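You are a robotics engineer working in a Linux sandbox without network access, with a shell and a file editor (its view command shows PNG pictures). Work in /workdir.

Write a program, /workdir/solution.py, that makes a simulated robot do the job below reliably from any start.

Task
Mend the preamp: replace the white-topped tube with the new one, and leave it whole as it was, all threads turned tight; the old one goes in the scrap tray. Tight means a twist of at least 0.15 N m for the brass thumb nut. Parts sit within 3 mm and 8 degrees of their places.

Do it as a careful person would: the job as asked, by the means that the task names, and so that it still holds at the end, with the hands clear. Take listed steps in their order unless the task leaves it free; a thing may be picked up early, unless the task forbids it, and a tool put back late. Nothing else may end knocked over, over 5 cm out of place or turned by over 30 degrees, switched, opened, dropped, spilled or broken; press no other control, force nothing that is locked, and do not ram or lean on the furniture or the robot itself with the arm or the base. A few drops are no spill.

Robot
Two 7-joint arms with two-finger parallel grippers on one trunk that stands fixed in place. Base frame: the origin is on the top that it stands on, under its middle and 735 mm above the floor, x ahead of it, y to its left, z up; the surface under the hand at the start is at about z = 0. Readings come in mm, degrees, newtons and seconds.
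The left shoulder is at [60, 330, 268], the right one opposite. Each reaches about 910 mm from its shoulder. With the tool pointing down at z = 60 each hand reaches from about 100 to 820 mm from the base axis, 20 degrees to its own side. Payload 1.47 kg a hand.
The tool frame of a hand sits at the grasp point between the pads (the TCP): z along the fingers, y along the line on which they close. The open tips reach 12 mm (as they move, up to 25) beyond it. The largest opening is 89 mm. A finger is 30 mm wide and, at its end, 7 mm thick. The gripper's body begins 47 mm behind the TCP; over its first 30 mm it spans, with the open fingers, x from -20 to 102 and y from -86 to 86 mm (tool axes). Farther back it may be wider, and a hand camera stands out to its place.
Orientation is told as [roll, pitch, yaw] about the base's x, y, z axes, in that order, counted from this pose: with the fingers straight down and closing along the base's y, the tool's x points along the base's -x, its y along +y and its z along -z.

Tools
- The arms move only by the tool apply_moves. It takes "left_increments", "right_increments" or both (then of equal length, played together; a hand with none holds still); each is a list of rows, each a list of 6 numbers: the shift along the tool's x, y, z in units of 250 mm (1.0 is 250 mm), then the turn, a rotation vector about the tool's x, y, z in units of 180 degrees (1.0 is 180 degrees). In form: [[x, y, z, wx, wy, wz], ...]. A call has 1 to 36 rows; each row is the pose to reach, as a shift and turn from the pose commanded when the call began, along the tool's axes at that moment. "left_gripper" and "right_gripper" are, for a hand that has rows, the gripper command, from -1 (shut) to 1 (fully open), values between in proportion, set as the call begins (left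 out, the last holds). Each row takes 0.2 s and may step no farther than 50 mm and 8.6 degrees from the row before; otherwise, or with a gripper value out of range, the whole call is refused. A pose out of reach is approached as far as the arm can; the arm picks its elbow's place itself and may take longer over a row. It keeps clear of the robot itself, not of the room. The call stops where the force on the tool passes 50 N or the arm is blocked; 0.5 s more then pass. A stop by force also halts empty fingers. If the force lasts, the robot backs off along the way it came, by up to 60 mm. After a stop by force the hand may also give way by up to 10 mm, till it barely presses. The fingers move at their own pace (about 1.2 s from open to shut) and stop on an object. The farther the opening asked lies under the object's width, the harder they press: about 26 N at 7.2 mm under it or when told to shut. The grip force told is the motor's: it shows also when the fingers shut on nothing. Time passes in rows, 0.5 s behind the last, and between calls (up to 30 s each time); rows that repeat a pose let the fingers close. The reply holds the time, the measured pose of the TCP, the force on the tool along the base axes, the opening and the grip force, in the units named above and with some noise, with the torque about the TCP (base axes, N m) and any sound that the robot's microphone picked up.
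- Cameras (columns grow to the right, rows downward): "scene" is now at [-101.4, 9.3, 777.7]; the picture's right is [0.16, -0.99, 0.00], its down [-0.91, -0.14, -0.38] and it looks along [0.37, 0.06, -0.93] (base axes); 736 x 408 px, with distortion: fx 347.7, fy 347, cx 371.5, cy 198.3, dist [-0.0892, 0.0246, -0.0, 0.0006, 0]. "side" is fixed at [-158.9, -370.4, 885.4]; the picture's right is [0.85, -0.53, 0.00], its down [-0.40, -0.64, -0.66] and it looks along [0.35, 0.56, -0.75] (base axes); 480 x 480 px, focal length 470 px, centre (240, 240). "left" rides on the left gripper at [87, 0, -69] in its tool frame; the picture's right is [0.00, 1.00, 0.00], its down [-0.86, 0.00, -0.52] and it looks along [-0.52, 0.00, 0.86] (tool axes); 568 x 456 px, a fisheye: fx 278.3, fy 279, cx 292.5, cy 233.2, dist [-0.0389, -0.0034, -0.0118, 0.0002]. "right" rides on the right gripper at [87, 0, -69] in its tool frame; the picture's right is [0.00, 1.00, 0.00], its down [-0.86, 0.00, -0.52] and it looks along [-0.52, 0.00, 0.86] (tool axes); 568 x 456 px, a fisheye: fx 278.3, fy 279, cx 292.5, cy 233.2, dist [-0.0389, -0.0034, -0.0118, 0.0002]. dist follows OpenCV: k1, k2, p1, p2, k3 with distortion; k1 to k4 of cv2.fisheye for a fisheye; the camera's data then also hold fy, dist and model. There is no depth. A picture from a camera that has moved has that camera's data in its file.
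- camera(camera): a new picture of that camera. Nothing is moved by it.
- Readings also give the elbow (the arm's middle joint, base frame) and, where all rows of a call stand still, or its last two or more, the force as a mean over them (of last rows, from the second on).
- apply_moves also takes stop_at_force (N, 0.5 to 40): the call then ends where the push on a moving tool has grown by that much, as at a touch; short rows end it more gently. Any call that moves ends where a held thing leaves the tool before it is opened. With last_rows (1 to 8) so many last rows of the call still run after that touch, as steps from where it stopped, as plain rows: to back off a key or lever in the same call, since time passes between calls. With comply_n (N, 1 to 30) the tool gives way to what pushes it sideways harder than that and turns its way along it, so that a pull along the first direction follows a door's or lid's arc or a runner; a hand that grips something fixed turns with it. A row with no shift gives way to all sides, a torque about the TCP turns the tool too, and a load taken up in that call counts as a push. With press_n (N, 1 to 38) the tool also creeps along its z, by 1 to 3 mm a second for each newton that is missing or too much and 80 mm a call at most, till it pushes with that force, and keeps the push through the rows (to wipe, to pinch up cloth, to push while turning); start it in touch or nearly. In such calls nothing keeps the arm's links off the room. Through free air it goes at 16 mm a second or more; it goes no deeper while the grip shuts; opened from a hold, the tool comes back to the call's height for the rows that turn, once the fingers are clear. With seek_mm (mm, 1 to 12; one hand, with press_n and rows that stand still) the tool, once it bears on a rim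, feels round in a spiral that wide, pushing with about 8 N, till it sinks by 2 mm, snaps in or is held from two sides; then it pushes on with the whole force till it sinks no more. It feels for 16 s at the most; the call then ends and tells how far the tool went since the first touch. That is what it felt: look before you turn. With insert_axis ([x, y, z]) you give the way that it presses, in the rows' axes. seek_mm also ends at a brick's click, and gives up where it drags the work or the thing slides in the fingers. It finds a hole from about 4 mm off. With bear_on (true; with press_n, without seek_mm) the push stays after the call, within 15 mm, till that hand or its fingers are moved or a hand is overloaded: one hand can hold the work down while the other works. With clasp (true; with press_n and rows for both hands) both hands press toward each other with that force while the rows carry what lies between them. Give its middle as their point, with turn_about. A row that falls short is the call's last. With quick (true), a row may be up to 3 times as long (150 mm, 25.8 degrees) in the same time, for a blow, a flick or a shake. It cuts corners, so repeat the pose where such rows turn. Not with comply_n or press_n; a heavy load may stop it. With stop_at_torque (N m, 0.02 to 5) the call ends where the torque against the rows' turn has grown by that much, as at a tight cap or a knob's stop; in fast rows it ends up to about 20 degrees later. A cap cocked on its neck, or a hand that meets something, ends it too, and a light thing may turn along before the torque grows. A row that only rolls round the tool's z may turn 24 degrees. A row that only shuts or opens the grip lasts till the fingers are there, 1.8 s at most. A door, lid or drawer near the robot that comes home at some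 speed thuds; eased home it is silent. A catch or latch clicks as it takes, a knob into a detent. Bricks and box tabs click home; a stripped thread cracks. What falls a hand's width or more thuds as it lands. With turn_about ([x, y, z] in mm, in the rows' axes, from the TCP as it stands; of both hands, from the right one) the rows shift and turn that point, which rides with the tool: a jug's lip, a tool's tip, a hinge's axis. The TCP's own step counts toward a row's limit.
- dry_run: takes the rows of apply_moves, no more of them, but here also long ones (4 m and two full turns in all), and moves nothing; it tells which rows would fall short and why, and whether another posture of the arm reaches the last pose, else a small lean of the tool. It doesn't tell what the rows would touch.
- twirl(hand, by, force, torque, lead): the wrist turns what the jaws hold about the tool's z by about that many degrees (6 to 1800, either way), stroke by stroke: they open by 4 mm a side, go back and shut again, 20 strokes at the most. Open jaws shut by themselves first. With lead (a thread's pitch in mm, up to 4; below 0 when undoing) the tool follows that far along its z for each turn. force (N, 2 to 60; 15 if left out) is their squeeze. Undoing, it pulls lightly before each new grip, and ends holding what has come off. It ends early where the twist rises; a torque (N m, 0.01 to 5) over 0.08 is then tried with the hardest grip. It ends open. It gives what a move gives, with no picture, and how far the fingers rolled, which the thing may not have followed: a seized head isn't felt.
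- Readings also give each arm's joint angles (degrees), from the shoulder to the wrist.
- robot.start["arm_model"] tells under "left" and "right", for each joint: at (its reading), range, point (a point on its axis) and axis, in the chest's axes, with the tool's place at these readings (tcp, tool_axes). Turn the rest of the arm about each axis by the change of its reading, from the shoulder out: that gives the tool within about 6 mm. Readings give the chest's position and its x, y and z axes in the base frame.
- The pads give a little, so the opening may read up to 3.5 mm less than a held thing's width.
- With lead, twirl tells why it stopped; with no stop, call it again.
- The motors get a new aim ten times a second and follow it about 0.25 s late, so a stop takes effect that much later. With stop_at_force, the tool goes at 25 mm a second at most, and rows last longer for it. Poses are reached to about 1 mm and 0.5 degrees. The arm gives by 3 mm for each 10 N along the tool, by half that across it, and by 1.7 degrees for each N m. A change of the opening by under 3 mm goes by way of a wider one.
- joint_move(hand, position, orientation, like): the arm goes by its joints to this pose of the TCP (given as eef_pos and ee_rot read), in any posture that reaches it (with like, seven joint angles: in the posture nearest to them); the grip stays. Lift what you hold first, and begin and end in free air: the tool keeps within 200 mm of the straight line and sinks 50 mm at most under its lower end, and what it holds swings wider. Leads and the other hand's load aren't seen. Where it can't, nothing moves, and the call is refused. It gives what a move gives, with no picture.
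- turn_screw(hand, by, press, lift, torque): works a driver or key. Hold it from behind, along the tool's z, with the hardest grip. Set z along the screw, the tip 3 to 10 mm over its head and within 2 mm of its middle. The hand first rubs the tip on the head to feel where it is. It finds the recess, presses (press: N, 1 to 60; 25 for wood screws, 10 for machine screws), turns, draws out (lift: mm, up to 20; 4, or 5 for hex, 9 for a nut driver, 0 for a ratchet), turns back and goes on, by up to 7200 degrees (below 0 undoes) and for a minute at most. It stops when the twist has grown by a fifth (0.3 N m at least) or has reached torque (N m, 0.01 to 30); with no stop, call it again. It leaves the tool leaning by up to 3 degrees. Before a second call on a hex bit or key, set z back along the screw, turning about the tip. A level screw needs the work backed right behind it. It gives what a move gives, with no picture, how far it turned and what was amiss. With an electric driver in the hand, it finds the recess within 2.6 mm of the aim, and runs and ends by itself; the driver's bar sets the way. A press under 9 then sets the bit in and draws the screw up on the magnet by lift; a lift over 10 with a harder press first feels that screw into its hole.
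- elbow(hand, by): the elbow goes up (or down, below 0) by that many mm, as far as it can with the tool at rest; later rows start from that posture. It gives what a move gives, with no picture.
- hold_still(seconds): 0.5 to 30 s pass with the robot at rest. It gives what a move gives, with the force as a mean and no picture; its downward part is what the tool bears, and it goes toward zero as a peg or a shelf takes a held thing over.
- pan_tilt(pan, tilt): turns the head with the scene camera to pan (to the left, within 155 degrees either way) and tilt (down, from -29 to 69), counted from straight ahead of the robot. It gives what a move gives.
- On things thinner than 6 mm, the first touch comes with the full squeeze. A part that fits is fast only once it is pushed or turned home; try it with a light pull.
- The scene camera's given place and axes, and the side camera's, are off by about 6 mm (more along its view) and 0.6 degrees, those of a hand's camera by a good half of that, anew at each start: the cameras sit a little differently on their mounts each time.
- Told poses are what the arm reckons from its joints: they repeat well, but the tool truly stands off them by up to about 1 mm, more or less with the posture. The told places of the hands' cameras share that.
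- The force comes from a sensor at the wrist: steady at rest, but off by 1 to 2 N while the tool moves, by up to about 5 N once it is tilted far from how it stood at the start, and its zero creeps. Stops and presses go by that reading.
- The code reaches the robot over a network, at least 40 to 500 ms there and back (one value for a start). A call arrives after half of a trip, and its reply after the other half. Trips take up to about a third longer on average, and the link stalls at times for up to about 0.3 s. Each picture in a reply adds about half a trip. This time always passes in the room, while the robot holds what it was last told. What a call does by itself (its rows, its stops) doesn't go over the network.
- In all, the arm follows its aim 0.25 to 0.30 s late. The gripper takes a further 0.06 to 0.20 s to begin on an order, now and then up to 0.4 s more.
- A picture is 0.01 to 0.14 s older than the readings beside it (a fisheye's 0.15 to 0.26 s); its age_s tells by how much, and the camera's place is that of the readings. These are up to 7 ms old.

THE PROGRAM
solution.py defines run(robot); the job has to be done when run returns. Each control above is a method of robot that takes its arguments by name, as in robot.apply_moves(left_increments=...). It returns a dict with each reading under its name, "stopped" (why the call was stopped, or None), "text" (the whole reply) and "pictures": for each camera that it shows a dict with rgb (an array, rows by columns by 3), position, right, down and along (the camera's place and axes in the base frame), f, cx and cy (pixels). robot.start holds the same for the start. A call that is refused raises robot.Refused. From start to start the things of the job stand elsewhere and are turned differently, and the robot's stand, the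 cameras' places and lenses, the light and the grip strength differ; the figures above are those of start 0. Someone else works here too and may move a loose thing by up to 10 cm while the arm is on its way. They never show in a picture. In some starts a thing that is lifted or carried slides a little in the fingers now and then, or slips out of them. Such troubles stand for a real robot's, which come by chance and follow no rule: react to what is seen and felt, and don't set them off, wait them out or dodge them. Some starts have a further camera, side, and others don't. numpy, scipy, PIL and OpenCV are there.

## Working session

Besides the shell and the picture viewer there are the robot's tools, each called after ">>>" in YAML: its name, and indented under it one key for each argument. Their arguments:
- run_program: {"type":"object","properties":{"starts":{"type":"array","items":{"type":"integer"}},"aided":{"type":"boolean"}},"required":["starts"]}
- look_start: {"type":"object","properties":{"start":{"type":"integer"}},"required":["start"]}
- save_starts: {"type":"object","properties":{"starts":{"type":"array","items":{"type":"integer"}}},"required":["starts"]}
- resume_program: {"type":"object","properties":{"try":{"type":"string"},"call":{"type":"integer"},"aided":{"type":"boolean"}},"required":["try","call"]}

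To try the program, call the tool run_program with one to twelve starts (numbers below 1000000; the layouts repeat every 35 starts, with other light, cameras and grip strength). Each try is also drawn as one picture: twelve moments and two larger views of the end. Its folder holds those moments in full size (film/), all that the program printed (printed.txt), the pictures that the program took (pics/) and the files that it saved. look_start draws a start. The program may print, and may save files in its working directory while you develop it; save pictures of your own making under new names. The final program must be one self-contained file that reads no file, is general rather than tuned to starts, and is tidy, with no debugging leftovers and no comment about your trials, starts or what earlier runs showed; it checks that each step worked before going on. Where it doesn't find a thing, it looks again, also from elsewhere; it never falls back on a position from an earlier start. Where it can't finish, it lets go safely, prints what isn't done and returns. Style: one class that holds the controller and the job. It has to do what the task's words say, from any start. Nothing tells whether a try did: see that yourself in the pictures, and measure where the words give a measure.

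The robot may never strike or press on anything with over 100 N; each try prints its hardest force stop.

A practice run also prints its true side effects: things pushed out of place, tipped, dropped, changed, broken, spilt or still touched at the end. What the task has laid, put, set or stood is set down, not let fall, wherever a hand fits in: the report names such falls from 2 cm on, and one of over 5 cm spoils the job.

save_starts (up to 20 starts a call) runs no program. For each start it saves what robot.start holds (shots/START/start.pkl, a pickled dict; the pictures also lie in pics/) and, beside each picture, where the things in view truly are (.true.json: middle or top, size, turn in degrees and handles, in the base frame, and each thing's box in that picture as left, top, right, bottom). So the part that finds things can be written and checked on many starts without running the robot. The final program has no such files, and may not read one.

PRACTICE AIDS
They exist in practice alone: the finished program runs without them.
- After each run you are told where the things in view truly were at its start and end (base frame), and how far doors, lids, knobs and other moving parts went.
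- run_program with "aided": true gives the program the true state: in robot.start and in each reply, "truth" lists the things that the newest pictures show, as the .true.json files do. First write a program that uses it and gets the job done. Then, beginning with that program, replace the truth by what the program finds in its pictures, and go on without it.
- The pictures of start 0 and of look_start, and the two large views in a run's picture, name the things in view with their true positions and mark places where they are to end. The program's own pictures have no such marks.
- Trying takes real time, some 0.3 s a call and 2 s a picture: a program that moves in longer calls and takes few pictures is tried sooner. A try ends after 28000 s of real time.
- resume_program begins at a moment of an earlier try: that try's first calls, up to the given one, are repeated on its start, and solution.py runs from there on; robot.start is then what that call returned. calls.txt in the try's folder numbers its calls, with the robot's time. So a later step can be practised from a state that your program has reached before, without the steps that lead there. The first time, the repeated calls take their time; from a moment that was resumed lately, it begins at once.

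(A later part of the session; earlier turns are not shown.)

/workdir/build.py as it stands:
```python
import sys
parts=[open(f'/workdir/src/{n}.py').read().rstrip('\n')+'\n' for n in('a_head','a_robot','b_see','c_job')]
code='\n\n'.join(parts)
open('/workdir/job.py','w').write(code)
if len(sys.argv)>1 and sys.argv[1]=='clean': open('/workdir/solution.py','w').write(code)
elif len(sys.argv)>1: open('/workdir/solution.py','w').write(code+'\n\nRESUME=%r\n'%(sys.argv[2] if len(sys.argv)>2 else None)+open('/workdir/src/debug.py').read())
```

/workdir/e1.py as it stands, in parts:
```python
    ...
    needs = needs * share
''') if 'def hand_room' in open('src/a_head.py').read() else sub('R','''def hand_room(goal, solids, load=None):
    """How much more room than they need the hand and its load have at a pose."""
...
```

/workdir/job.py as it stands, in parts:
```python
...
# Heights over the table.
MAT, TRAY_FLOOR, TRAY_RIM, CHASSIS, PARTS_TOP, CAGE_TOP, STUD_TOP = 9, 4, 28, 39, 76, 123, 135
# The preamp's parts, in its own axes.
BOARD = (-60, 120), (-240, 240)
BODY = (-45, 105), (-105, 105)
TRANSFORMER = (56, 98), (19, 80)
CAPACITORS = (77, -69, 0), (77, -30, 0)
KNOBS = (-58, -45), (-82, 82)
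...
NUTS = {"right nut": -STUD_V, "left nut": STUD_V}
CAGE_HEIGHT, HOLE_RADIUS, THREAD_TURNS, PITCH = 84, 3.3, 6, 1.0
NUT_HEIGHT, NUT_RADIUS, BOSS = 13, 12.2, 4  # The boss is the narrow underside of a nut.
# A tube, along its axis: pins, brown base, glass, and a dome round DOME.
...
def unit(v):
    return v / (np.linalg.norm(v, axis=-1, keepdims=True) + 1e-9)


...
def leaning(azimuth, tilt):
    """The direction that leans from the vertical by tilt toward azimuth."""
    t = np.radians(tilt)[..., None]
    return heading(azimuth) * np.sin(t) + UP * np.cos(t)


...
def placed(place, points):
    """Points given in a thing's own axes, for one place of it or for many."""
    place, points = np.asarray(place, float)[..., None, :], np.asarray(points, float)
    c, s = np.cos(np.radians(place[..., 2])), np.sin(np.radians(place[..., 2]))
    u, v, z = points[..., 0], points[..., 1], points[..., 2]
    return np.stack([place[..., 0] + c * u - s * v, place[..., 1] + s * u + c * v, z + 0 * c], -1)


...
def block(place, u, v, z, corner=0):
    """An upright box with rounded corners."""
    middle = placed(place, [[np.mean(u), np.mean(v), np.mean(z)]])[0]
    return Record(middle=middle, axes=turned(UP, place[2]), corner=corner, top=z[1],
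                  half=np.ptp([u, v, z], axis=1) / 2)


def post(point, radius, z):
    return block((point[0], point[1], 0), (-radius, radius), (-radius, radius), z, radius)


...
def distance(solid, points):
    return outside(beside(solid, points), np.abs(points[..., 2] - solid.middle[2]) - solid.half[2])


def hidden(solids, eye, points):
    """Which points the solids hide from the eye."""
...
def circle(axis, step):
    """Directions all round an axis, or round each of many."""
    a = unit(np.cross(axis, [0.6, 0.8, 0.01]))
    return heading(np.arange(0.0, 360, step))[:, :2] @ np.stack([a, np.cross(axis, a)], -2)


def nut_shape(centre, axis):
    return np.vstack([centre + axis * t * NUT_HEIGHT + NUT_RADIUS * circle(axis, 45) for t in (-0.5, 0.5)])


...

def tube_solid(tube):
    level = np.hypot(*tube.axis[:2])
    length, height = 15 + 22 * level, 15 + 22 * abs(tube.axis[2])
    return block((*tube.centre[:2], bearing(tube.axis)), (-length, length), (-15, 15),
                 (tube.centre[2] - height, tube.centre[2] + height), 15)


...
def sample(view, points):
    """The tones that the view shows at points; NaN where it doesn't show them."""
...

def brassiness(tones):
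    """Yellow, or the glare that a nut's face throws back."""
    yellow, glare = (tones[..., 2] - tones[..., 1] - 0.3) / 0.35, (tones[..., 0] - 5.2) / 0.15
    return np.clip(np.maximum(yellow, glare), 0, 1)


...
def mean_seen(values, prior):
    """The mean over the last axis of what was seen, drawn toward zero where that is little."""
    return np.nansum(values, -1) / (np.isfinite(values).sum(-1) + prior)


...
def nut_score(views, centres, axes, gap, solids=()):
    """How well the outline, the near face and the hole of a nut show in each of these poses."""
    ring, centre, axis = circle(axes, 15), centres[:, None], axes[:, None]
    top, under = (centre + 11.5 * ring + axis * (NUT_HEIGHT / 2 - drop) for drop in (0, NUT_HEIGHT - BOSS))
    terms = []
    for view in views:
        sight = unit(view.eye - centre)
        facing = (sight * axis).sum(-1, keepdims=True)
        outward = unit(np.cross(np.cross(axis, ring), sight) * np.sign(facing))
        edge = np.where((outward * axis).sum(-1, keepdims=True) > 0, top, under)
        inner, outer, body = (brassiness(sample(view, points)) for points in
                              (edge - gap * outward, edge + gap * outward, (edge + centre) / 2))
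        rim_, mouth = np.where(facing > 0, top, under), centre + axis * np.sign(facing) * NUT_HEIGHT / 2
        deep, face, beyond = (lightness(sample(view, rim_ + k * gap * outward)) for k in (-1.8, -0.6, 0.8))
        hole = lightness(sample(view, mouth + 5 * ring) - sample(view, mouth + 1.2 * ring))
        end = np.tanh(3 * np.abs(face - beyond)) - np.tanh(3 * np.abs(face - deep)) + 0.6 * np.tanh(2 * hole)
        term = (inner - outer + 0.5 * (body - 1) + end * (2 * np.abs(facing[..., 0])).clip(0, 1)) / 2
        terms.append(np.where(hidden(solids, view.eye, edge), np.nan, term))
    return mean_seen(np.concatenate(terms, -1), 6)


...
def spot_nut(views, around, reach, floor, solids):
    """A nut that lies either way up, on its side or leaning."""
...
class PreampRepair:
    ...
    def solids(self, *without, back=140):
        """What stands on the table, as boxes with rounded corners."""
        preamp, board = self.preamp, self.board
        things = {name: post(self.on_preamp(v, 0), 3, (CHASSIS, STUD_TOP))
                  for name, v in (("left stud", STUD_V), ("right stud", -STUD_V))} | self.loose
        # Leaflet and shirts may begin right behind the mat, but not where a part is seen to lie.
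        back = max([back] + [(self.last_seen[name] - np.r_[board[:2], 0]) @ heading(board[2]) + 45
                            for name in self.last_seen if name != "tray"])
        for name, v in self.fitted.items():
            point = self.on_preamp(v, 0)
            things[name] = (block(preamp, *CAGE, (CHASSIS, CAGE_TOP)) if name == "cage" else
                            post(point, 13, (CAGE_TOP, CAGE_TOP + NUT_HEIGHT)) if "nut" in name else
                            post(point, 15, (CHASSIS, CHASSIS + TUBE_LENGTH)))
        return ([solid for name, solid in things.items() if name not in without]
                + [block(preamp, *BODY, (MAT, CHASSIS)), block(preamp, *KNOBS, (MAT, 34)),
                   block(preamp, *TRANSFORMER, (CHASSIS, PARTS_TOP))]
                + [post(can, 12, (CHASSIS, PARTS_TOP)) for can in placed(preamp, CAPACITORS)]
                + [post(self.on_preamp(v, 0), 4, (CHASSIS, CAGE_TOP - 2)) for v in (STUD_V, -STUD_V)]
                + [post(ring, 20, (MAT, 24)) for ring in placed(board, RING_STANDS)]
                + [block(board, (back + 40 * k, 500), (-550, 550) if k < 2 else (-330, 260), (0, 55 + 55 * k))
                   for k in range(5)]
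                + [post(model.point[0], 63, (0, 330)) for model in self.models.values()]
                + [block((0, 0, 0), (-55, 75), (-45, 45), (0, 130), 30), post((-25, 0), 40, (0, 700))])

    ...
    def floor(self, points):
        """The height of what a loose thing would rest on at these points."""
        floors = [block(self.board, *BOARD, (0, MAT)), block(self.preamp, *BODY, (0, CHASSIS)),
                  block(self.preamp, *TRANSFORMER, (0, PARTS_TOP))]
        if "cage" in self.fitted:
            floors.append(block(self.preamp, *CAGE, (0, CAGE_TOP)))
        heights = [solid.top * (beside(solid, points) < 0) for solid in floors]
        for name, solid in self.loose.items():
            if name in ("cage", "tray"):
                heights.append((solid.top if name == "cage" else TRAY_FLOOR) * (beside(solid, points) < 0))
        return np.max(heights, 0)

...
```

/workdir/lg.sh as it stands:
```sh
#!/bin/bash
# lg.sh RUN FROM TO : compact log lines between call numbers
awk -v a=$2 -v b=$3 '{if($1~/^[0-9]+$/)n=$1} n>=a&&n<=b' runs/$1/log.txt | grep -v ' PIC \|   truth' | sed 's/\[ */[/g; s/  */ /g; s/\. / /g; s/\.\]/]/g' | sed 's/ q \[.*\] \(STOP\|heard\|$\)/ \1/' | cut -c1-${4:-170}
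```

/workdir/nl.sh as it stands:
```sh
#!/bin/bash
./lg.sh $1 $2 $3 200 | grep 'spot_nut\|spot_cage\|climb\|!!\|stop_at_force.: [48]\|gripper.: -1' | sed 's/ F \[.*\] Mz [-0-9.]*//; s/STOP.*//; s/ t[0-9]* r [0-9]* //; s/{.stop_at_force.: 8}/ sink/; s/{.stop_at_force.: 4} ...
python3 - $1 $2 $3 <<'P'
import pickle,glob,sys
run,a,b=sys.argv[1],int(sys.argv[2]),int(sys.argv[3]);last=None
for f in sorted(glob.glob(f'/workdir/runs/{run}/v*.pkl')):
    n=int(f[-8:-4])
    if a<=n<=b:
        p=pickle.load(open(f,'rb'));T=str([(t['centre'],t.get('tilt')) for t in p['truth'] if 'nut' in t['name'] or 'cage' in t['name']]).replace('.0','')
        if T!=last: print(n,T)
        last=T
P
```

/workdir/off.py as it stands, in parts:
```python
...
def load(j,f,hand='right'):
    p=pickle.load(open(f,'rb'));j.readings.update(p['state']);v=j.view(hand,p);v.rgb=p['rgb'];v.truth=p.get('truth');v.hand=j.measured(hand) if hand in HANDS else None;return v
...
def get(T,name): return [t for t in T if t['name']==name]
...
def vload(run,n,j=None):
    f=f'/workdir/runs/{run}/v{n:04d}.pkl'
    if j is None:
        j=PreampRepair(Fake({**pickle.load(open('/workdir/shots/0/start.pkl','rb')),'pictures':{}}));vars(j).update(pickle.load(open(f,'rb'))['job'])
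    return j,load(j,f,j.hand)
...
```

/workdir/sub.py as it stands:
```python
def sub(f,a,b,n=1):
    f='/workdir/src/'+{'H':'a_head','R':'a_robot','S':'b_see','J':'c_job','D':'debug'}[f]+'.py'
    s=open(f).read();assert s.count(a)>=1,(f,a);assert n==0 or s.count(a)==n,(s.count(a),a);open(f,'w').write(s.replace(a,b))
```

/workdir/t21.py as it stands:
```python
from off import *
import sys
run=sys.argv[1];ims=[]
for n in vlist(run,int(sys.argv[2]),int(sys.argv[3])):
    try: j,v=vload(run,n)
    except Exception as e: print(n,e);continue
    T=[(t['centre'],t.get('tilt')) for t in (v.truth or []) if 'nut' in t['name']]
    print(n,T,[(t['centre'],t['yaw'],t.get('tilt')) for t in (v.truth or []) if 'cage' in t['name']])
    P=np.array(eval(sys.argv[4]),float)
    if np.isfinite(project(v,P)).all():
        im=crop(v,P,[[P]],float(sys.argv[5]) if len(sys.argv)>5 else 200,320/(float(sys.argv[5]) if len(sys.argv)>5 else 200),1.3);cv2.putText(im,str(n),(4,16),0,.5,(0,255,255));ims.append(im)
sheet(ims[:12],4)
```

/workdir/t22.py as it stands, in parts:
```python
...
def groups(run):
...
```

View /workdir/v/m.png

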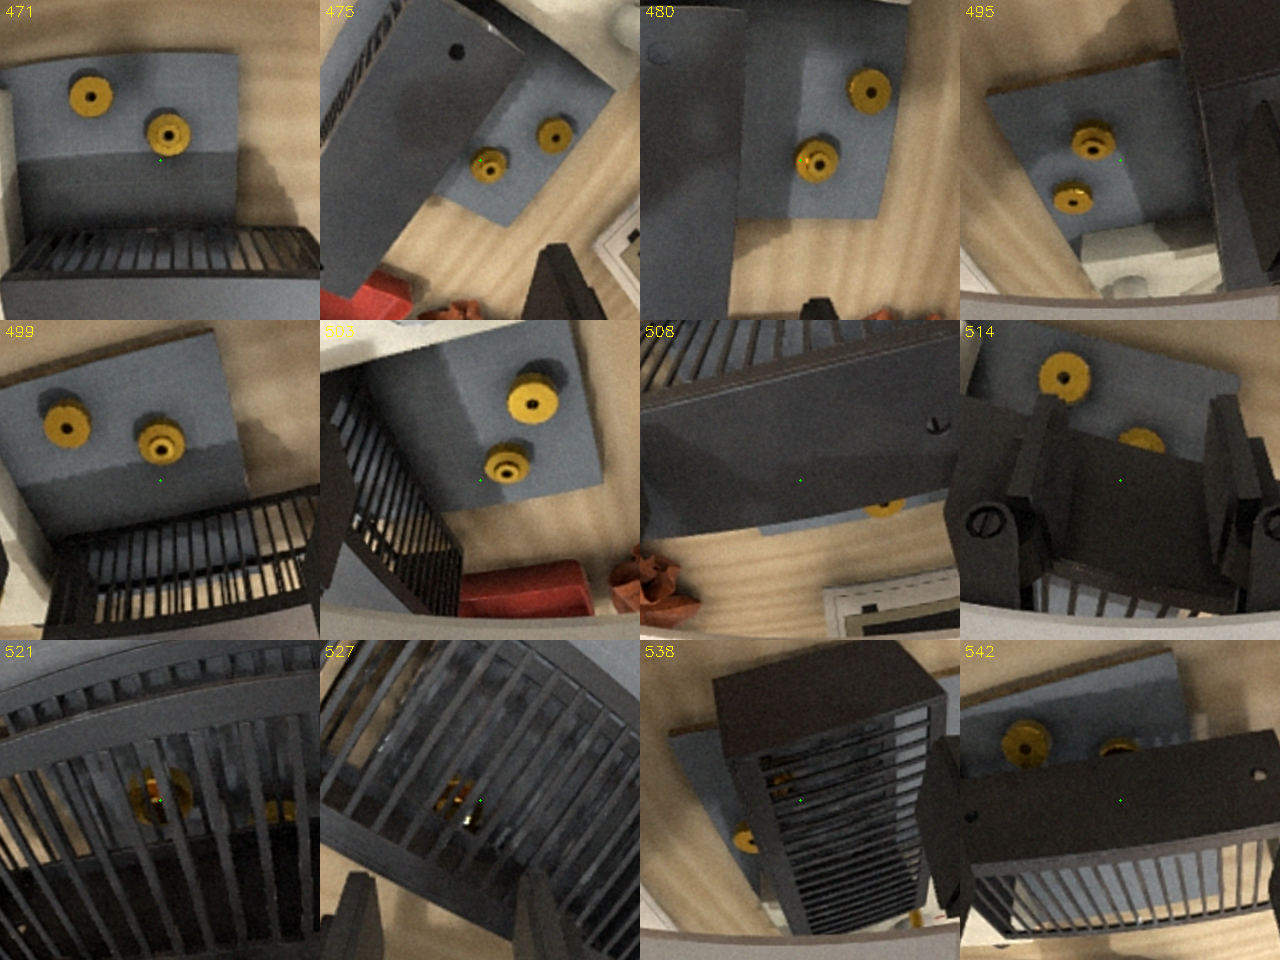

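```bash
cd /workdir; cat > e3.py <<'E'
from sub import sub
sub('H','MAT, TRAY_FLOOR, TRAY_RIM, CHASSIS, PARTS_TOP, CAGE_TOP, STUD_TOP = 9, 4, 28, 39, 76, 123, 135',
 'MAT, TRAY_FLOOR, TRAY_RIM, CHASSIS, CAGE_TOP, STUD_TOP = 9, 4, 28, 39, 123, 135\nTRANSFORMER_TOP, CAPACITOR_TOP = 78, 75')
sub('H','NUT_HEIGHT, NUT_RADIUS, BOSS = 13, 12.2, 4  # The boss is the narrow underside of a nut.',
 'NUT_HEIGHT, NUT_RADIUS, BOSS, BOSS_RADIUS = 13, 12.2, 4, 6.5  # The boss is the narrow underside of a nut.')
sub('J','''        return ([solid for name, solid in things.items() if name not in without]
                + [block(preamp, *BODY, (MAT, CHASSIS)), block(preamp, *KNOBS, (MAT, 34)),
                   block(preamp, *TRANSFORMER, (CHASSIS, PARTS_TOP))]
                + [post(can, 12, (CHASSIS, PARTS_TOP)) for can in placed(preamp, CAPACITORS)]
''','''        return ([solid for name, solid in things.items() if name not in without] + chassis_solids(preamp)
''')
sub('J','''        floors = [block(self.board, *BOARD, (0, MAT)), block(self.preamp, *BODY, (0, CHASSIS)),
                  block(self.preamp, *TRANSFORMER, (0, PARTS_TOP))]
''','''        floors = [block(self.board, *BOARD, (0, MAT))] + chassis_solids(self.preamp)[1:]
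''')
f='H' if 'def tube_solid' in open('src/a_head.py').read() else 'R'
sub(f,'def tube_solid','''def chassis_solids(place):
    """The row of knobs, the preamp's body and what is fixed on top of it."""
    return ([block(place, *KNOBS, (MAT, 34)), block(place, *BODY, (MAT, CHASSIS)),
             block(place, *TRANSFORMER, (CHASSIS, TRANSFORMER_TOP))]
            + [post(can, 12, (CHASSIS, CAPACITOR_TOP)) for can in placed(place, CAPACITORS)])


def tube_solid''')
sub('S','''def brassiness(tones):
    """Yellow, or the glare that a nut's face throws back."""
    yellow, glare = (tones[..., 2] - tones[..., 1] - 0.3) / 0.35, (tones[..., 0] - 5.2) / 0.15
    return np.clip(np.maximum(yellow, glare), 0, 1)
''','''def yellowness(tones):
    return np.clip((tones[..., 2] - tones[..., 1] - 0.3) / 0.35, 0, 1)


def brassiness(tones):
    """Yellow, or the glare that a nut's face throws back."""
    return np.maximum(yellowness(tones), np.clip((tones[..., 0] - 5.2) / 0.15, 0, 1))
''')
sub('S','''        edge = np.where((outward * axis).sum(-1, keepdims=True) > 0, top, under)
''','''        along = unit(axis - facing * sight)
        across = np.minimum(11.5 * np.abs(ring * np.cross(along, sight)).sum(-1, keepdims=True) * 0 + 11.5 * np.abs((ring * np.cross(along, sight)).sum(-1, keepdims=True)), 11.5)
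        bulge = BOSS * np.sqrt(1 - facing ** 2) + np.abs(facing) * (
            np.sqrt((BOSS_RADIUS ** 2 - across ** 2).clip(0)) - np.sqrt(11.5 ** 2 - across ** 2))
        boss = -along * bulge.clip(0) * (across < BOSS_RADIUS)
        edge = np.where((outward * axis).sum(-1, keepdims=True) > 0, top, under + boss)
'''.replace("11.5 * np.abs(ring * np.cross(along, sight)).sum(-1, keepdims=True) * 0 + ",""))
E
python3 e3.py; grep -n PARTS_TOP src/*.py; python3 build.py; cat > t23.py <<'E'
"true and ghost statistics of nut fits"
from t22 import *
import job
def stats(V,c,a,S):
    pts=np.vstack([c+r*circle(a,30)+a*t for r,t in ((9,2),(6,2))])
    Y=np.concatenate([np.where(hidden(S,v.eye,pts),np.nan,yellowness(sample(v,pts))) for v in V])
    pen=min(distance(s,nut_shape(c,a)).min() for s in S)
    return round(float(mean_seen(Y,6)),2),round(float(np.isfinite(Y).sum()/24),1),round(float(pen),1)
def two(g):
    run,pics=g;j,_=vload(run,pics[-1][0]);V=[load(j,f'runs/{run}/v{n:04d}.pkl',h) for n,h in pics]
    T={tuple(t['centre']):t.get('tilt') for v in V for t in (v.truth or []) if 'nut' in t['name']}
    names=[n for n in NUTS if n not in j.fitted and n in j.last_seen]
    if not names: return []
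    aim=np.mean([v.hand.position for v in V],0)
    name=min(names,key=lambda n:np.linalg.norm((j.last_seen[n]-aim)[:2]))
    j.loose.pop(name,None);S=j.solids(name,'tray','left stud','right stud',back=190);out=[]
    fits=[];oc=job.climb
    def spy(*a,**k):
        r=oc(*a,**k);fits.append(r);return r
    job.climb=spy;job.spot_nut(V,j.last_seen[name],140,j.floor,S);job.climb=oc
    best={}
    for b,val in fits:
        a=leaning(b[2],b[3]);c=np.r_[b[:2],j.floor(b[:3]*[1,1,0])+6.5*abs(a[2])+11.8*np.hypot(*a[:2])+np.clip(b[4],0,7)]
        d=min([np.linalg.norm(c-t) for t in T],default=99);k='true' if d<6 else 'near' if d<15 else 'ghost'
        if k=='near': continue
        if k=='ghost' or val>best.get(k,(0,0,0,0))[3]:
            row=(k,run,pics[0][0],round(float(val),2),*stats(V,c,a,S),(c-np.r_[j.preamp[:2],0]).round().tolist(),round(b[3]))
            if k=='ghost': out.append(row)
            else: best[k]=row
    return out+list(best.values())
if __name__=='__main__':
    runs=sorted(os.path.basename(r) for p in sys.argv[1:] for r in glob.glob('runs/'+p+'*'))
    with Pool(2) as p: R=sum(p.map(two,[g for r in runs for g in groups(r)],4),[])
    pickle.dump(R,open('t23.pkl','wb'))
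    for r in sorted((r for r in R if r[0]=='true'),key=lambda r:r[3])[:25]: print(*r)
    print()
    for r in sorted((r for r in R if r[0]=='true'),key=lambda r:r[4])[:8]: print(*r)
    print();seen=set()
    for r in sorted((r for r in R if r[0]=='ghost'),key=lambda r:-r[3]):
        if r[1:3] not in seen and len(seen)<30: print(*r);seen.add(r[1:3])
E
time python3 t23.py 042
```

```text
src/b_see.py:148:    return (2 * body + outline_score(views, places, TRANSFORMER, PARTS_TOP, darkness, gap)) / 3
true 042_start0 555 0.24 0.39 4.0 37.4 [93.0, -154.0, 20.0] 0
true 042_start0 577 0.27 0.41 4.0 39.5 [95.0, -157.0, 18.0] 167
true 042_start0 621 0.27 0.39 4.0 38.2 [93.0, -155.0, 18.0] 0
true 042_start34 568 0.27 0.53 2.6 -0.1 [39.0, -35.0, 52.0] 72
true 042_start0 643 0.28 0.4 4.0 38.8 [95.0, -155.0, 16.0] 0
true 042_start22 644 0.29 0.77 3.0 -0.1 [38.0, 30.0, 52.0] 68
true 042_start22 732 0.29 0.78 2.6 -0.2 [37.0, 28.0, 51.0] 84
true 042_start22 828 0.29 0.87 3.0 -0.4 [38.0, 30.0, 51.0] 90
true 042_start22 707 0.3 0.88 3.0 -0.4 [38.0, 30.0, 51.0] 90
true 042_start22 767 0.3 0.88 3.0 -0.4 [38.0, 30.0, 51.0] 90
true 042_start34 591 0.3 0.83 1.7 -1.1 [38.0, -37.0, 51.0] 94
true 042_start22 609 0.31 0.76 2.5 -0.4 [37.0, 28.0, 51.0] 88
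true 042_start34 551 0.31 0.79 3.4 -4.5 [36.0, -37.0, 51.0] 87
true 042_start22 622 0.32 0.89 3.0 -0.3 [38.0, 28.0, 51.0] 96
true 042_start22 744 0.32 0.87 3.0 -0.4 [38.0, 28.0, 51.0] 91
true 042_start22 794 0.32 0.8 2.4 -0.4 [38.0, 28.0, 51.0] 93
true 042_start22 683 0.33 0.88 3.0 -0.4 [38.0, 28.0, 51.0] 89
true 042_start22 806 0.33 0.87 3.0 -0.4 [38.0, 28.0, 51.0] 91
true 042_start22 671 0.34 0.82 2.5 -0.4 [38.0, 28.0, 51.0] 94
true 042_start0 323 0.35 0.64 2.7 -3.7 [38.0, 32.0, 51.0] 88
true 042_start34 617 0.35 0.71 3.3 -1.9 [39.0, -36.0, 52.0] 136
true 042_start11 851 0.37 0.69 3.0 -1.8 [46.0, 56.0, 52.0] 60
true 042_start13 485 0.38 0.88 4.0 60.3 [-129.0, -39.0, 12.0] 90
true 042_start24 625 0.38 0.42 1.6 -7.7 [62.0, -34.0, 47.0] 0
true 042_start34 538 0.38 0.67 1.2 -1.3 [39.0, -36.0, 52.0] 112

true 042_start0 555 0.24 0.39 4.0 37.4 [93.0, -154.0, 20.0] 0
true 042_start0 621 0.27 0.39 4.0 38.2 [93.0, -155.0, 18.0] 0
true 042_start0 643 0.28 0.4 4.0 38.8 [95.0, -155.0, 16.0] 0
true 042_start0 577 0.27 0.41 4.0 39.5 [95.0, -157.0, 18.0] 167
true 042_start24 625 0.38 0.42 1.6 -7.7 [62.0, -34.0, 47.0] 0
true 042_start19 572 0.59 0.5 0.2 -3.2 [46.0, 25.0, 51.0] 147
true 042_start34 568 0.27 0.53 2.6 -0.1 [39.0, -35.0, 52.0] 72
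true 042_start24 637 0.59 0.58 2.4 -7.2 [61.0, -34.0, 47.0] 0

ghost 042_start1 226 0.6 0.0 0.0 -3.8 [57.0, -76.0, 49.0] 16
ghost 042_start1 491 0.59 0.0 0.1 -4.6 [61.0, -82.0, 49.0] 18
ghost 042_start0 120 0.58 0.0 0.0 -1.1 [56.0, -79.0, 49.0] 159
ghost 042_start11 471 0.58 0.0 0.1 -4.2 [61.0, -81.0, 48.0] 15
ghost 042_start24 464 0.58 0.0 0.3 -2.7 [58.0, -77.0, 49.0] 18
ghost 042_start6 113 0.58 0.0 0.0 -5.4 [59.0, -76.0, 49.0] 19
ghost 042_start6 179 0.58 0.0 0.0 -4.0 [58.0, -77.0, 48.0] 12
ghost 042_start18 116 0.57 0.0 0.0 -5.6 [59.0, -77.0, 52.0] 129
ghost 042_start24 373 0.57 0.0 0.0 -4.3 [59.0, -37.0, 49.0] 162
ghost 042_start24 438 0.57 0.0 0.0 -5.3 [62.0, -75.0, 52.0] 0
ghost 042_start0 168 0.56 0.0 0.0 -8.6 [69.0, -44.0, 52.0] 139
ghost 042_start19 771 0.56 0.0 0.0 -5.1 [61.0, -73.0, 49.0] 159
ghost 042_start2 119 0.56 0.0 0.4 -3.6 [59.0, -77.0, 48.0] 14
ghost 042_start22 121 0.56 0.0 0.4 -6.6 [59.0, -73.0, 52.0] 132
ghost 042_start34 123 0.56 0.0 0.2 -1.9 [57.0, -76.0, 47.0] 8
ghost 042_start6 208 0.56 0.0 0.0 -1.5 [56.0, -78.0, 49.0] 163
ghost 042_start1 116 0.55 0.0 0.0 -7.2 [62.0, -74.0, 52.0] 0
ghost 042_start10 549 0.55 0.0 0.0 -3.8 [58.0, -74.0, 49.0] 21
ghost 042_start11 817 0.54 0.0 0.1 -6.6 [64.0, -80.0, 52.0] 0
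ghost 042_start24 114 0.54 0.0 0.0 -5.4 [62.0, -77.0, 52.0] 0
ghost 042_start24 752 0.54 0.0 0.1 -4.9 [65.0, -74.0, 50.0] 0
ghost 042_start13 116 0.53 0.0 0.3 -4.6 [60.0, -76.0, 50.0] 0
ghost 042_start2 491 0.53 0.0 0.0 -7.7 [60.0, -73.0, 52.0] 44
ghost 042_start19 202 0.52 0.0 1.0 0.0 [55.0, -51.0, 47.0] 171
ghost 042_start6 791 0.52 0.0 0.0 -7.4 [61.0, -76.0, 52.0] 47
ghost 042_start19 119 0.5 0.0 0.0 -4.2 [58.0, -74.0, 50.0] 157
ghost 042_start0 155 0.49 0.0 1.0 -0.1 [81.0, -25.0, 84.0] 169
ghost 042_start24 785 0.49 0.0 0.0 -6.0 [66.0, -39.0, 48.0] 166
ghost 042_start34 530 0.49 0.0 0.0 2.2 [31.0, -120.0, 17.0] 10
ghost 042_start6 951 0.47 0.0 0.0 -8.8 [61.0, -74.0, 49.0] 21
real	4m5.332s
user	7m58.861s
sys	0m0.860s
```

```bash
cd /workdir; python3 - <<'E'
import pickle
R=pickle.load(open('t23.pkl','rb'));seen=set()
for r in sorted((r for r in R if r[0]=='ghost' and r[4]>0.2),key=lambda r:-r[3]):
    if r[1:3] not in seen and len(seen)<25: print(*r);seen.add(r[1:3])
E
```

```text
ghost 042_start19 695 0.39 0.38 1.0 0.0 [55.0, 56.0, 84.0] 180
ghost 042_start22 263 0.36 0.33 0.4 -5.6 [-14.0, -77.0, 136.0] 54
ghost 042_start22 391 0.36 0.46 0.5 -5.8 [-15.0, -77.0, 136.0] 54
ghost 042_start2 229 0.35 0.32 0.3 -5.1 [-14.0, -78.0, 136.0] 53
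ghost 042_start11 471 0.33 0.21 0.8 -8.0 [185.0, -55.0, 13.0] 104
ghost 042_start11 817 0.3 0.22 0.8 -8.4 [185.0, -55.0, 12.0] 38
ghost 042_start6 461 0.24 0.36 1.0 -3.9 [-19.0, -77.0, 136.0] 74
ghost 042_start6 411 0.21 0.37 1.7 -5.6 [-35.0, 50.0, 52.0] 52
```

```bash
cd /workdir; ./nl.sh 042_start19 690 850 | tail -32; python3 t21.py 042_start19 795 850 '(274,109,47)' 160 >/dev/null
```

```text
 = spot_nut {centre=[287.38, 226.76, 46.53] axis=[0.0, 0.0, 1.0] tilt=0.0 score=0.87}
709 sink [289.2 227.4 69.6] [-0 -12 -165] w 40.0 
710 shut 23.2 
716 put [287.1 42.6 39.9] [0 -12 180] w 23.2 
 = spot_cage {centre=[229.29, -2.83, 93.0] place=[229.29, -2.83, 2.49] score=1.23}
733 sink [229.6 -2.7 91.6] [-0 0 -87] w 78.0 
734 shut 56.0 
745 put [252.3 204.1 121.9] [0 -0 -87] w 56.0 
750 put [252.2 203.9 121.7] [0 0 -87] w 56.0 
!! the fingers found no room round the left nut
 = spot_nut {centre=[284.65, 43.26, 16.81] axis=[0.0, 0.0, 1.0] tilt=0.0 score=0.95}
 = climb [284.02, 43.01, 16.81] 0.86
787 sink [284 43 38] [0 -0 150] w 40.0 
788 shut 24.8 
 = spot_nut None
 = spot_nut {centre=[274.13, 109.13, 47.0] axis=[0.0, 0.0, 1.0] tilt=0.0 score=0.75}
825 sink [277.5 98.3 71.6] [-0 25 -75] w 40.0 
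827 shut 24.0 
!! the arm fell short
835 put [289.4 40.2 42.2] [-0 25 -30] w 23.2 
695 [([229, -3, 51], 0), ([286, 226, 45], 0), ([338, 42, 16], 0)]
723 [([229, -3, 51], 0), ([284, 42, 16], 0), ([338, 42, 16], 0)]
741 [([253, 203, 200], 0), ([284, 42, 16], 0), ([338, 42, 16], 0)]
759 [([252, 203, 81], 0), ([284, 42, 16], 0), ([338, 42, 16], 0)]
799 [([252, 203, 81], 0), ([273, 108, 45], 0), ([338, 42, 16], 0)]
846 [([249, 201, 90], 6), ([284, 42, 16], 0), ([338, 43, 16], 0)]
```

View /workdir/v/m.png

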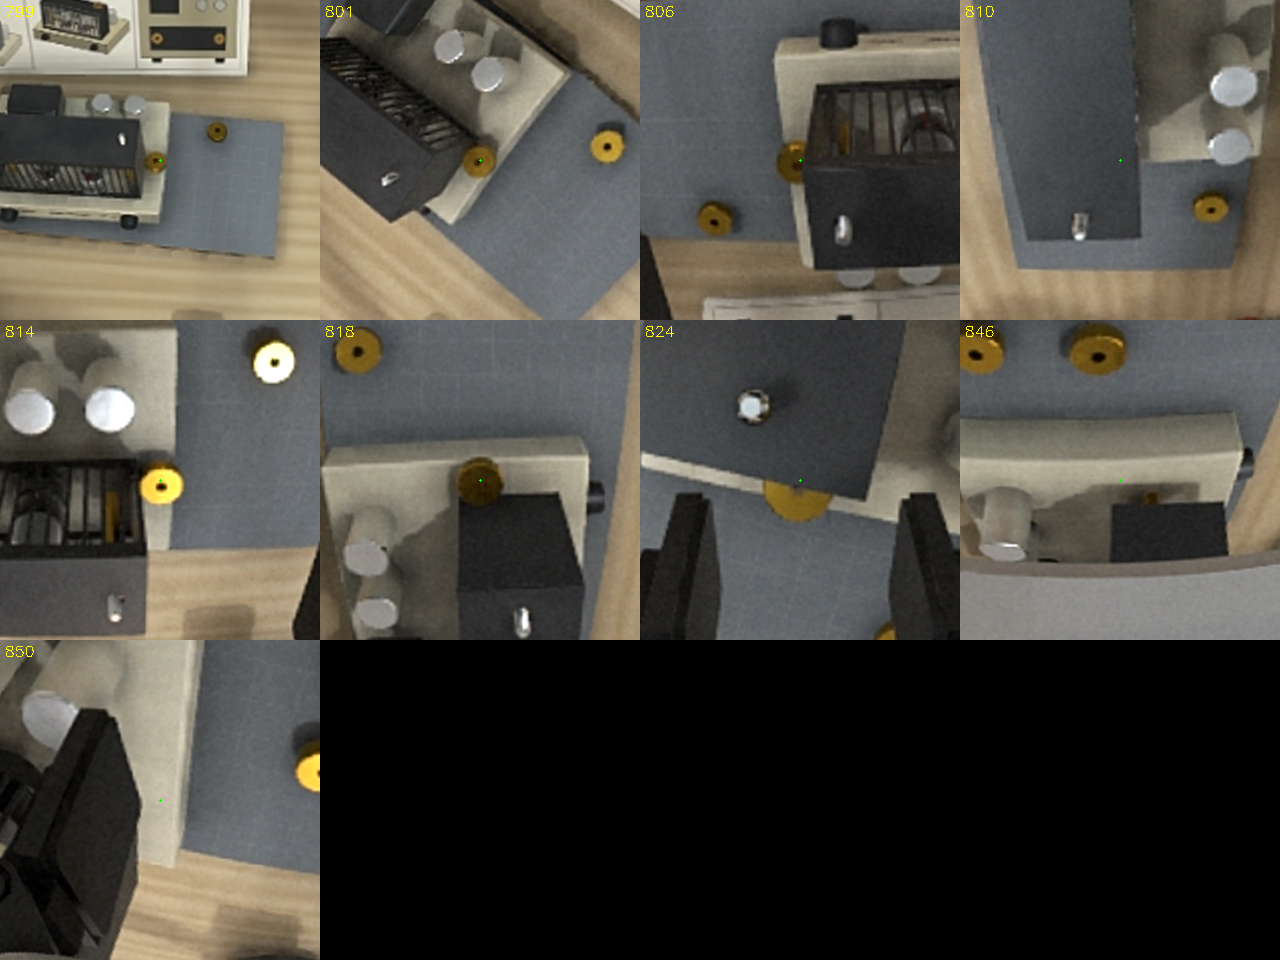

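```bash
cd /workdir; cat > t24.py <<'E'
"when things other than nuts moved"
import pickle,glob,sys,numpy as np
for r in sorted(glob.glob('/workdir/runs/'+sys.argv[1]+'*')):
    last=None;ln=0
    for f in sorted(glob.glob(r+'/v*.pkl')):
        p=pickle.load(open(f,'rb'));T=[np.array(t['centre']) for t in p['truth'] or [] if t['name']=='tube preamp']
        if T:
            if last is not None and np.linalg.norm(T[0]-last)>1.5: print(r[14:],ln,'->',int(f[-8:-4]),last,T[0])
            last=T[0];ln=int(f[-8:-4])
E
python3 t24.py 042
```

```text
042_start19 285 -> 303 [270. 200.  72.] [276. 204.  72.]
042_start19 824 -> 846 [276. 204.  72.] [276. 206.  72.]
042_start24 490 -> 508 [270. 200.  72.] [287. 193.  72.]
```

```bash
cd /workdir; ./lg.sh 042_start19 278 303 190; ./nl.sh 042_start19 266 303 | tail -4
```

```text
278 t511 r 3 [281.1 220.4 174.4] [0 0 -90] F [0.4 0.6 0.3] Mz 0.0 w 88.8 
279 t512 r 1 [281.2 220.5 174.5] [0 0 -90] F [0.4 0.6 0.2] Mz 0.0 w 88.8 
 = spot_nut {centre=[302.02, 182.74, 46.62] axis=[0.0, 0.0, 1.0] tilt=0.0 score=0.8}
282 t521 r 1 {'gripper': -0.1} [281.2 220.5 174.4] [0 0 -90] F [0.5 0.6 0.2] Mz 0.0 w 40.0 
283 t525 r 17 [307.5 181.4 141.3] [-0 25 -15] F [0.6 0.7 0.3] Mz 0.04 w 40.0 
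284 t526 r 1 [307.1 181.5 141.4] [-0 25 -15] F [0.9 0.8 0.4] Mz 0.05 w 40.0 
 = climb [302.64, 182.49, 46.62] 0.75
286 t530 r 15 {'stop_at_force': 8} [307.7 181.2 70.7] [-0 25 -15] F [0.2 0.8 0.8] Mz 0.04 w 40.0 
287 t531 r 1 {'gripper': -1.0} [305.5 175.4 70.1] [-1 25 -15] F [-3.6 -15.2 6.3] Mz -0.1 w 24.0 
288 t533 r 6 [303.9 180.1 82.9] [-0 26 -15] F [-2.1 0.5 -17.2] Mz 0.22 w 24.0 
289 t535 r 3 [306.4 182.1 86.6] [0 25 -15] F [-3.2 4.2 -20.6] Mz 0.07 w 23.2 
290 t536 r 4 [309.7 182.1 145.3] [0 24 -15] F [-0.1 0.9 0.2] Mz 0.04 w 23.2 
 nuts [(135, -87)]
291 t537 r 2 [307.9 181.9 140.6] [0 25 -15] F [0.6 0.5 -0.1] Mz 0.03 w 23.2 
 nuts [(135, -87)]
292 t539 r J {'by': 200} [308.2 181.5 141 ] [0 25 -15] F [0.7 0.6 0.4] Mz 0.03 w 23.2 
 nuts [(135, -87)]
294 t541 r 6 [290.9 40.6 109.4] [-0 25 -15] F [0.6 0.7 -0.1] Mz 0.04 w 23.2 
295 t545 r 13 {'stop_at_force': 5} [290.9 41 47.1] [-0 25 -15] F [0.3 0.4 1.8] Mz 0.04 w 23.2 
296 t546 r 10 {'stop_at_force': 4} [290.9 40.9 47.1] [-0 25 -15] F [0.7 0.6 1.2] Mz 0.04 w 23.2 STOP stopped in row 3 (right hand): the force on the tool changed by as much as was asked; the
297 t547 r 1 {'gripper': -0.21} [290.9 40.9 47 ] [-0 25 -15] F [0.7 0.7 0.7] Mz 0.04 w 34.8 
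298 t549 r 5 [290.8 40.5 116.8] [-0 25 -15] F [0.5 0.5 0.6] Mz 0.02 w 34.8 
300 t551 r 1 {'gripper': 1.0} [290.8 40.7 116.6] [-0 25 -15] F [0.5 0.5 0.5] Mz 0.02 w 88.8 
301 t553 r 7 [195.2 42 122.3] [0 0 -0] F [0.5 1 0.6] Mz 0.0 w 88.8 
302 t554 r 1 [195.5 42.2 122.3] [0 0 -0] F [0.4 1 0.5] Mz 0.0 w 88.8 
287 shut 24.0 
296 put [290.9 40.9 47.1] [-0 25 -15] w 23.2 
266 [([246, 201, 81], 0), ([301, 182, 45], 0), ([245, 133, 129], 0)]
303 [([252, 203, 81], 0), ([286, 42, 16], 0), ([255, 135, 129], 0)]
```

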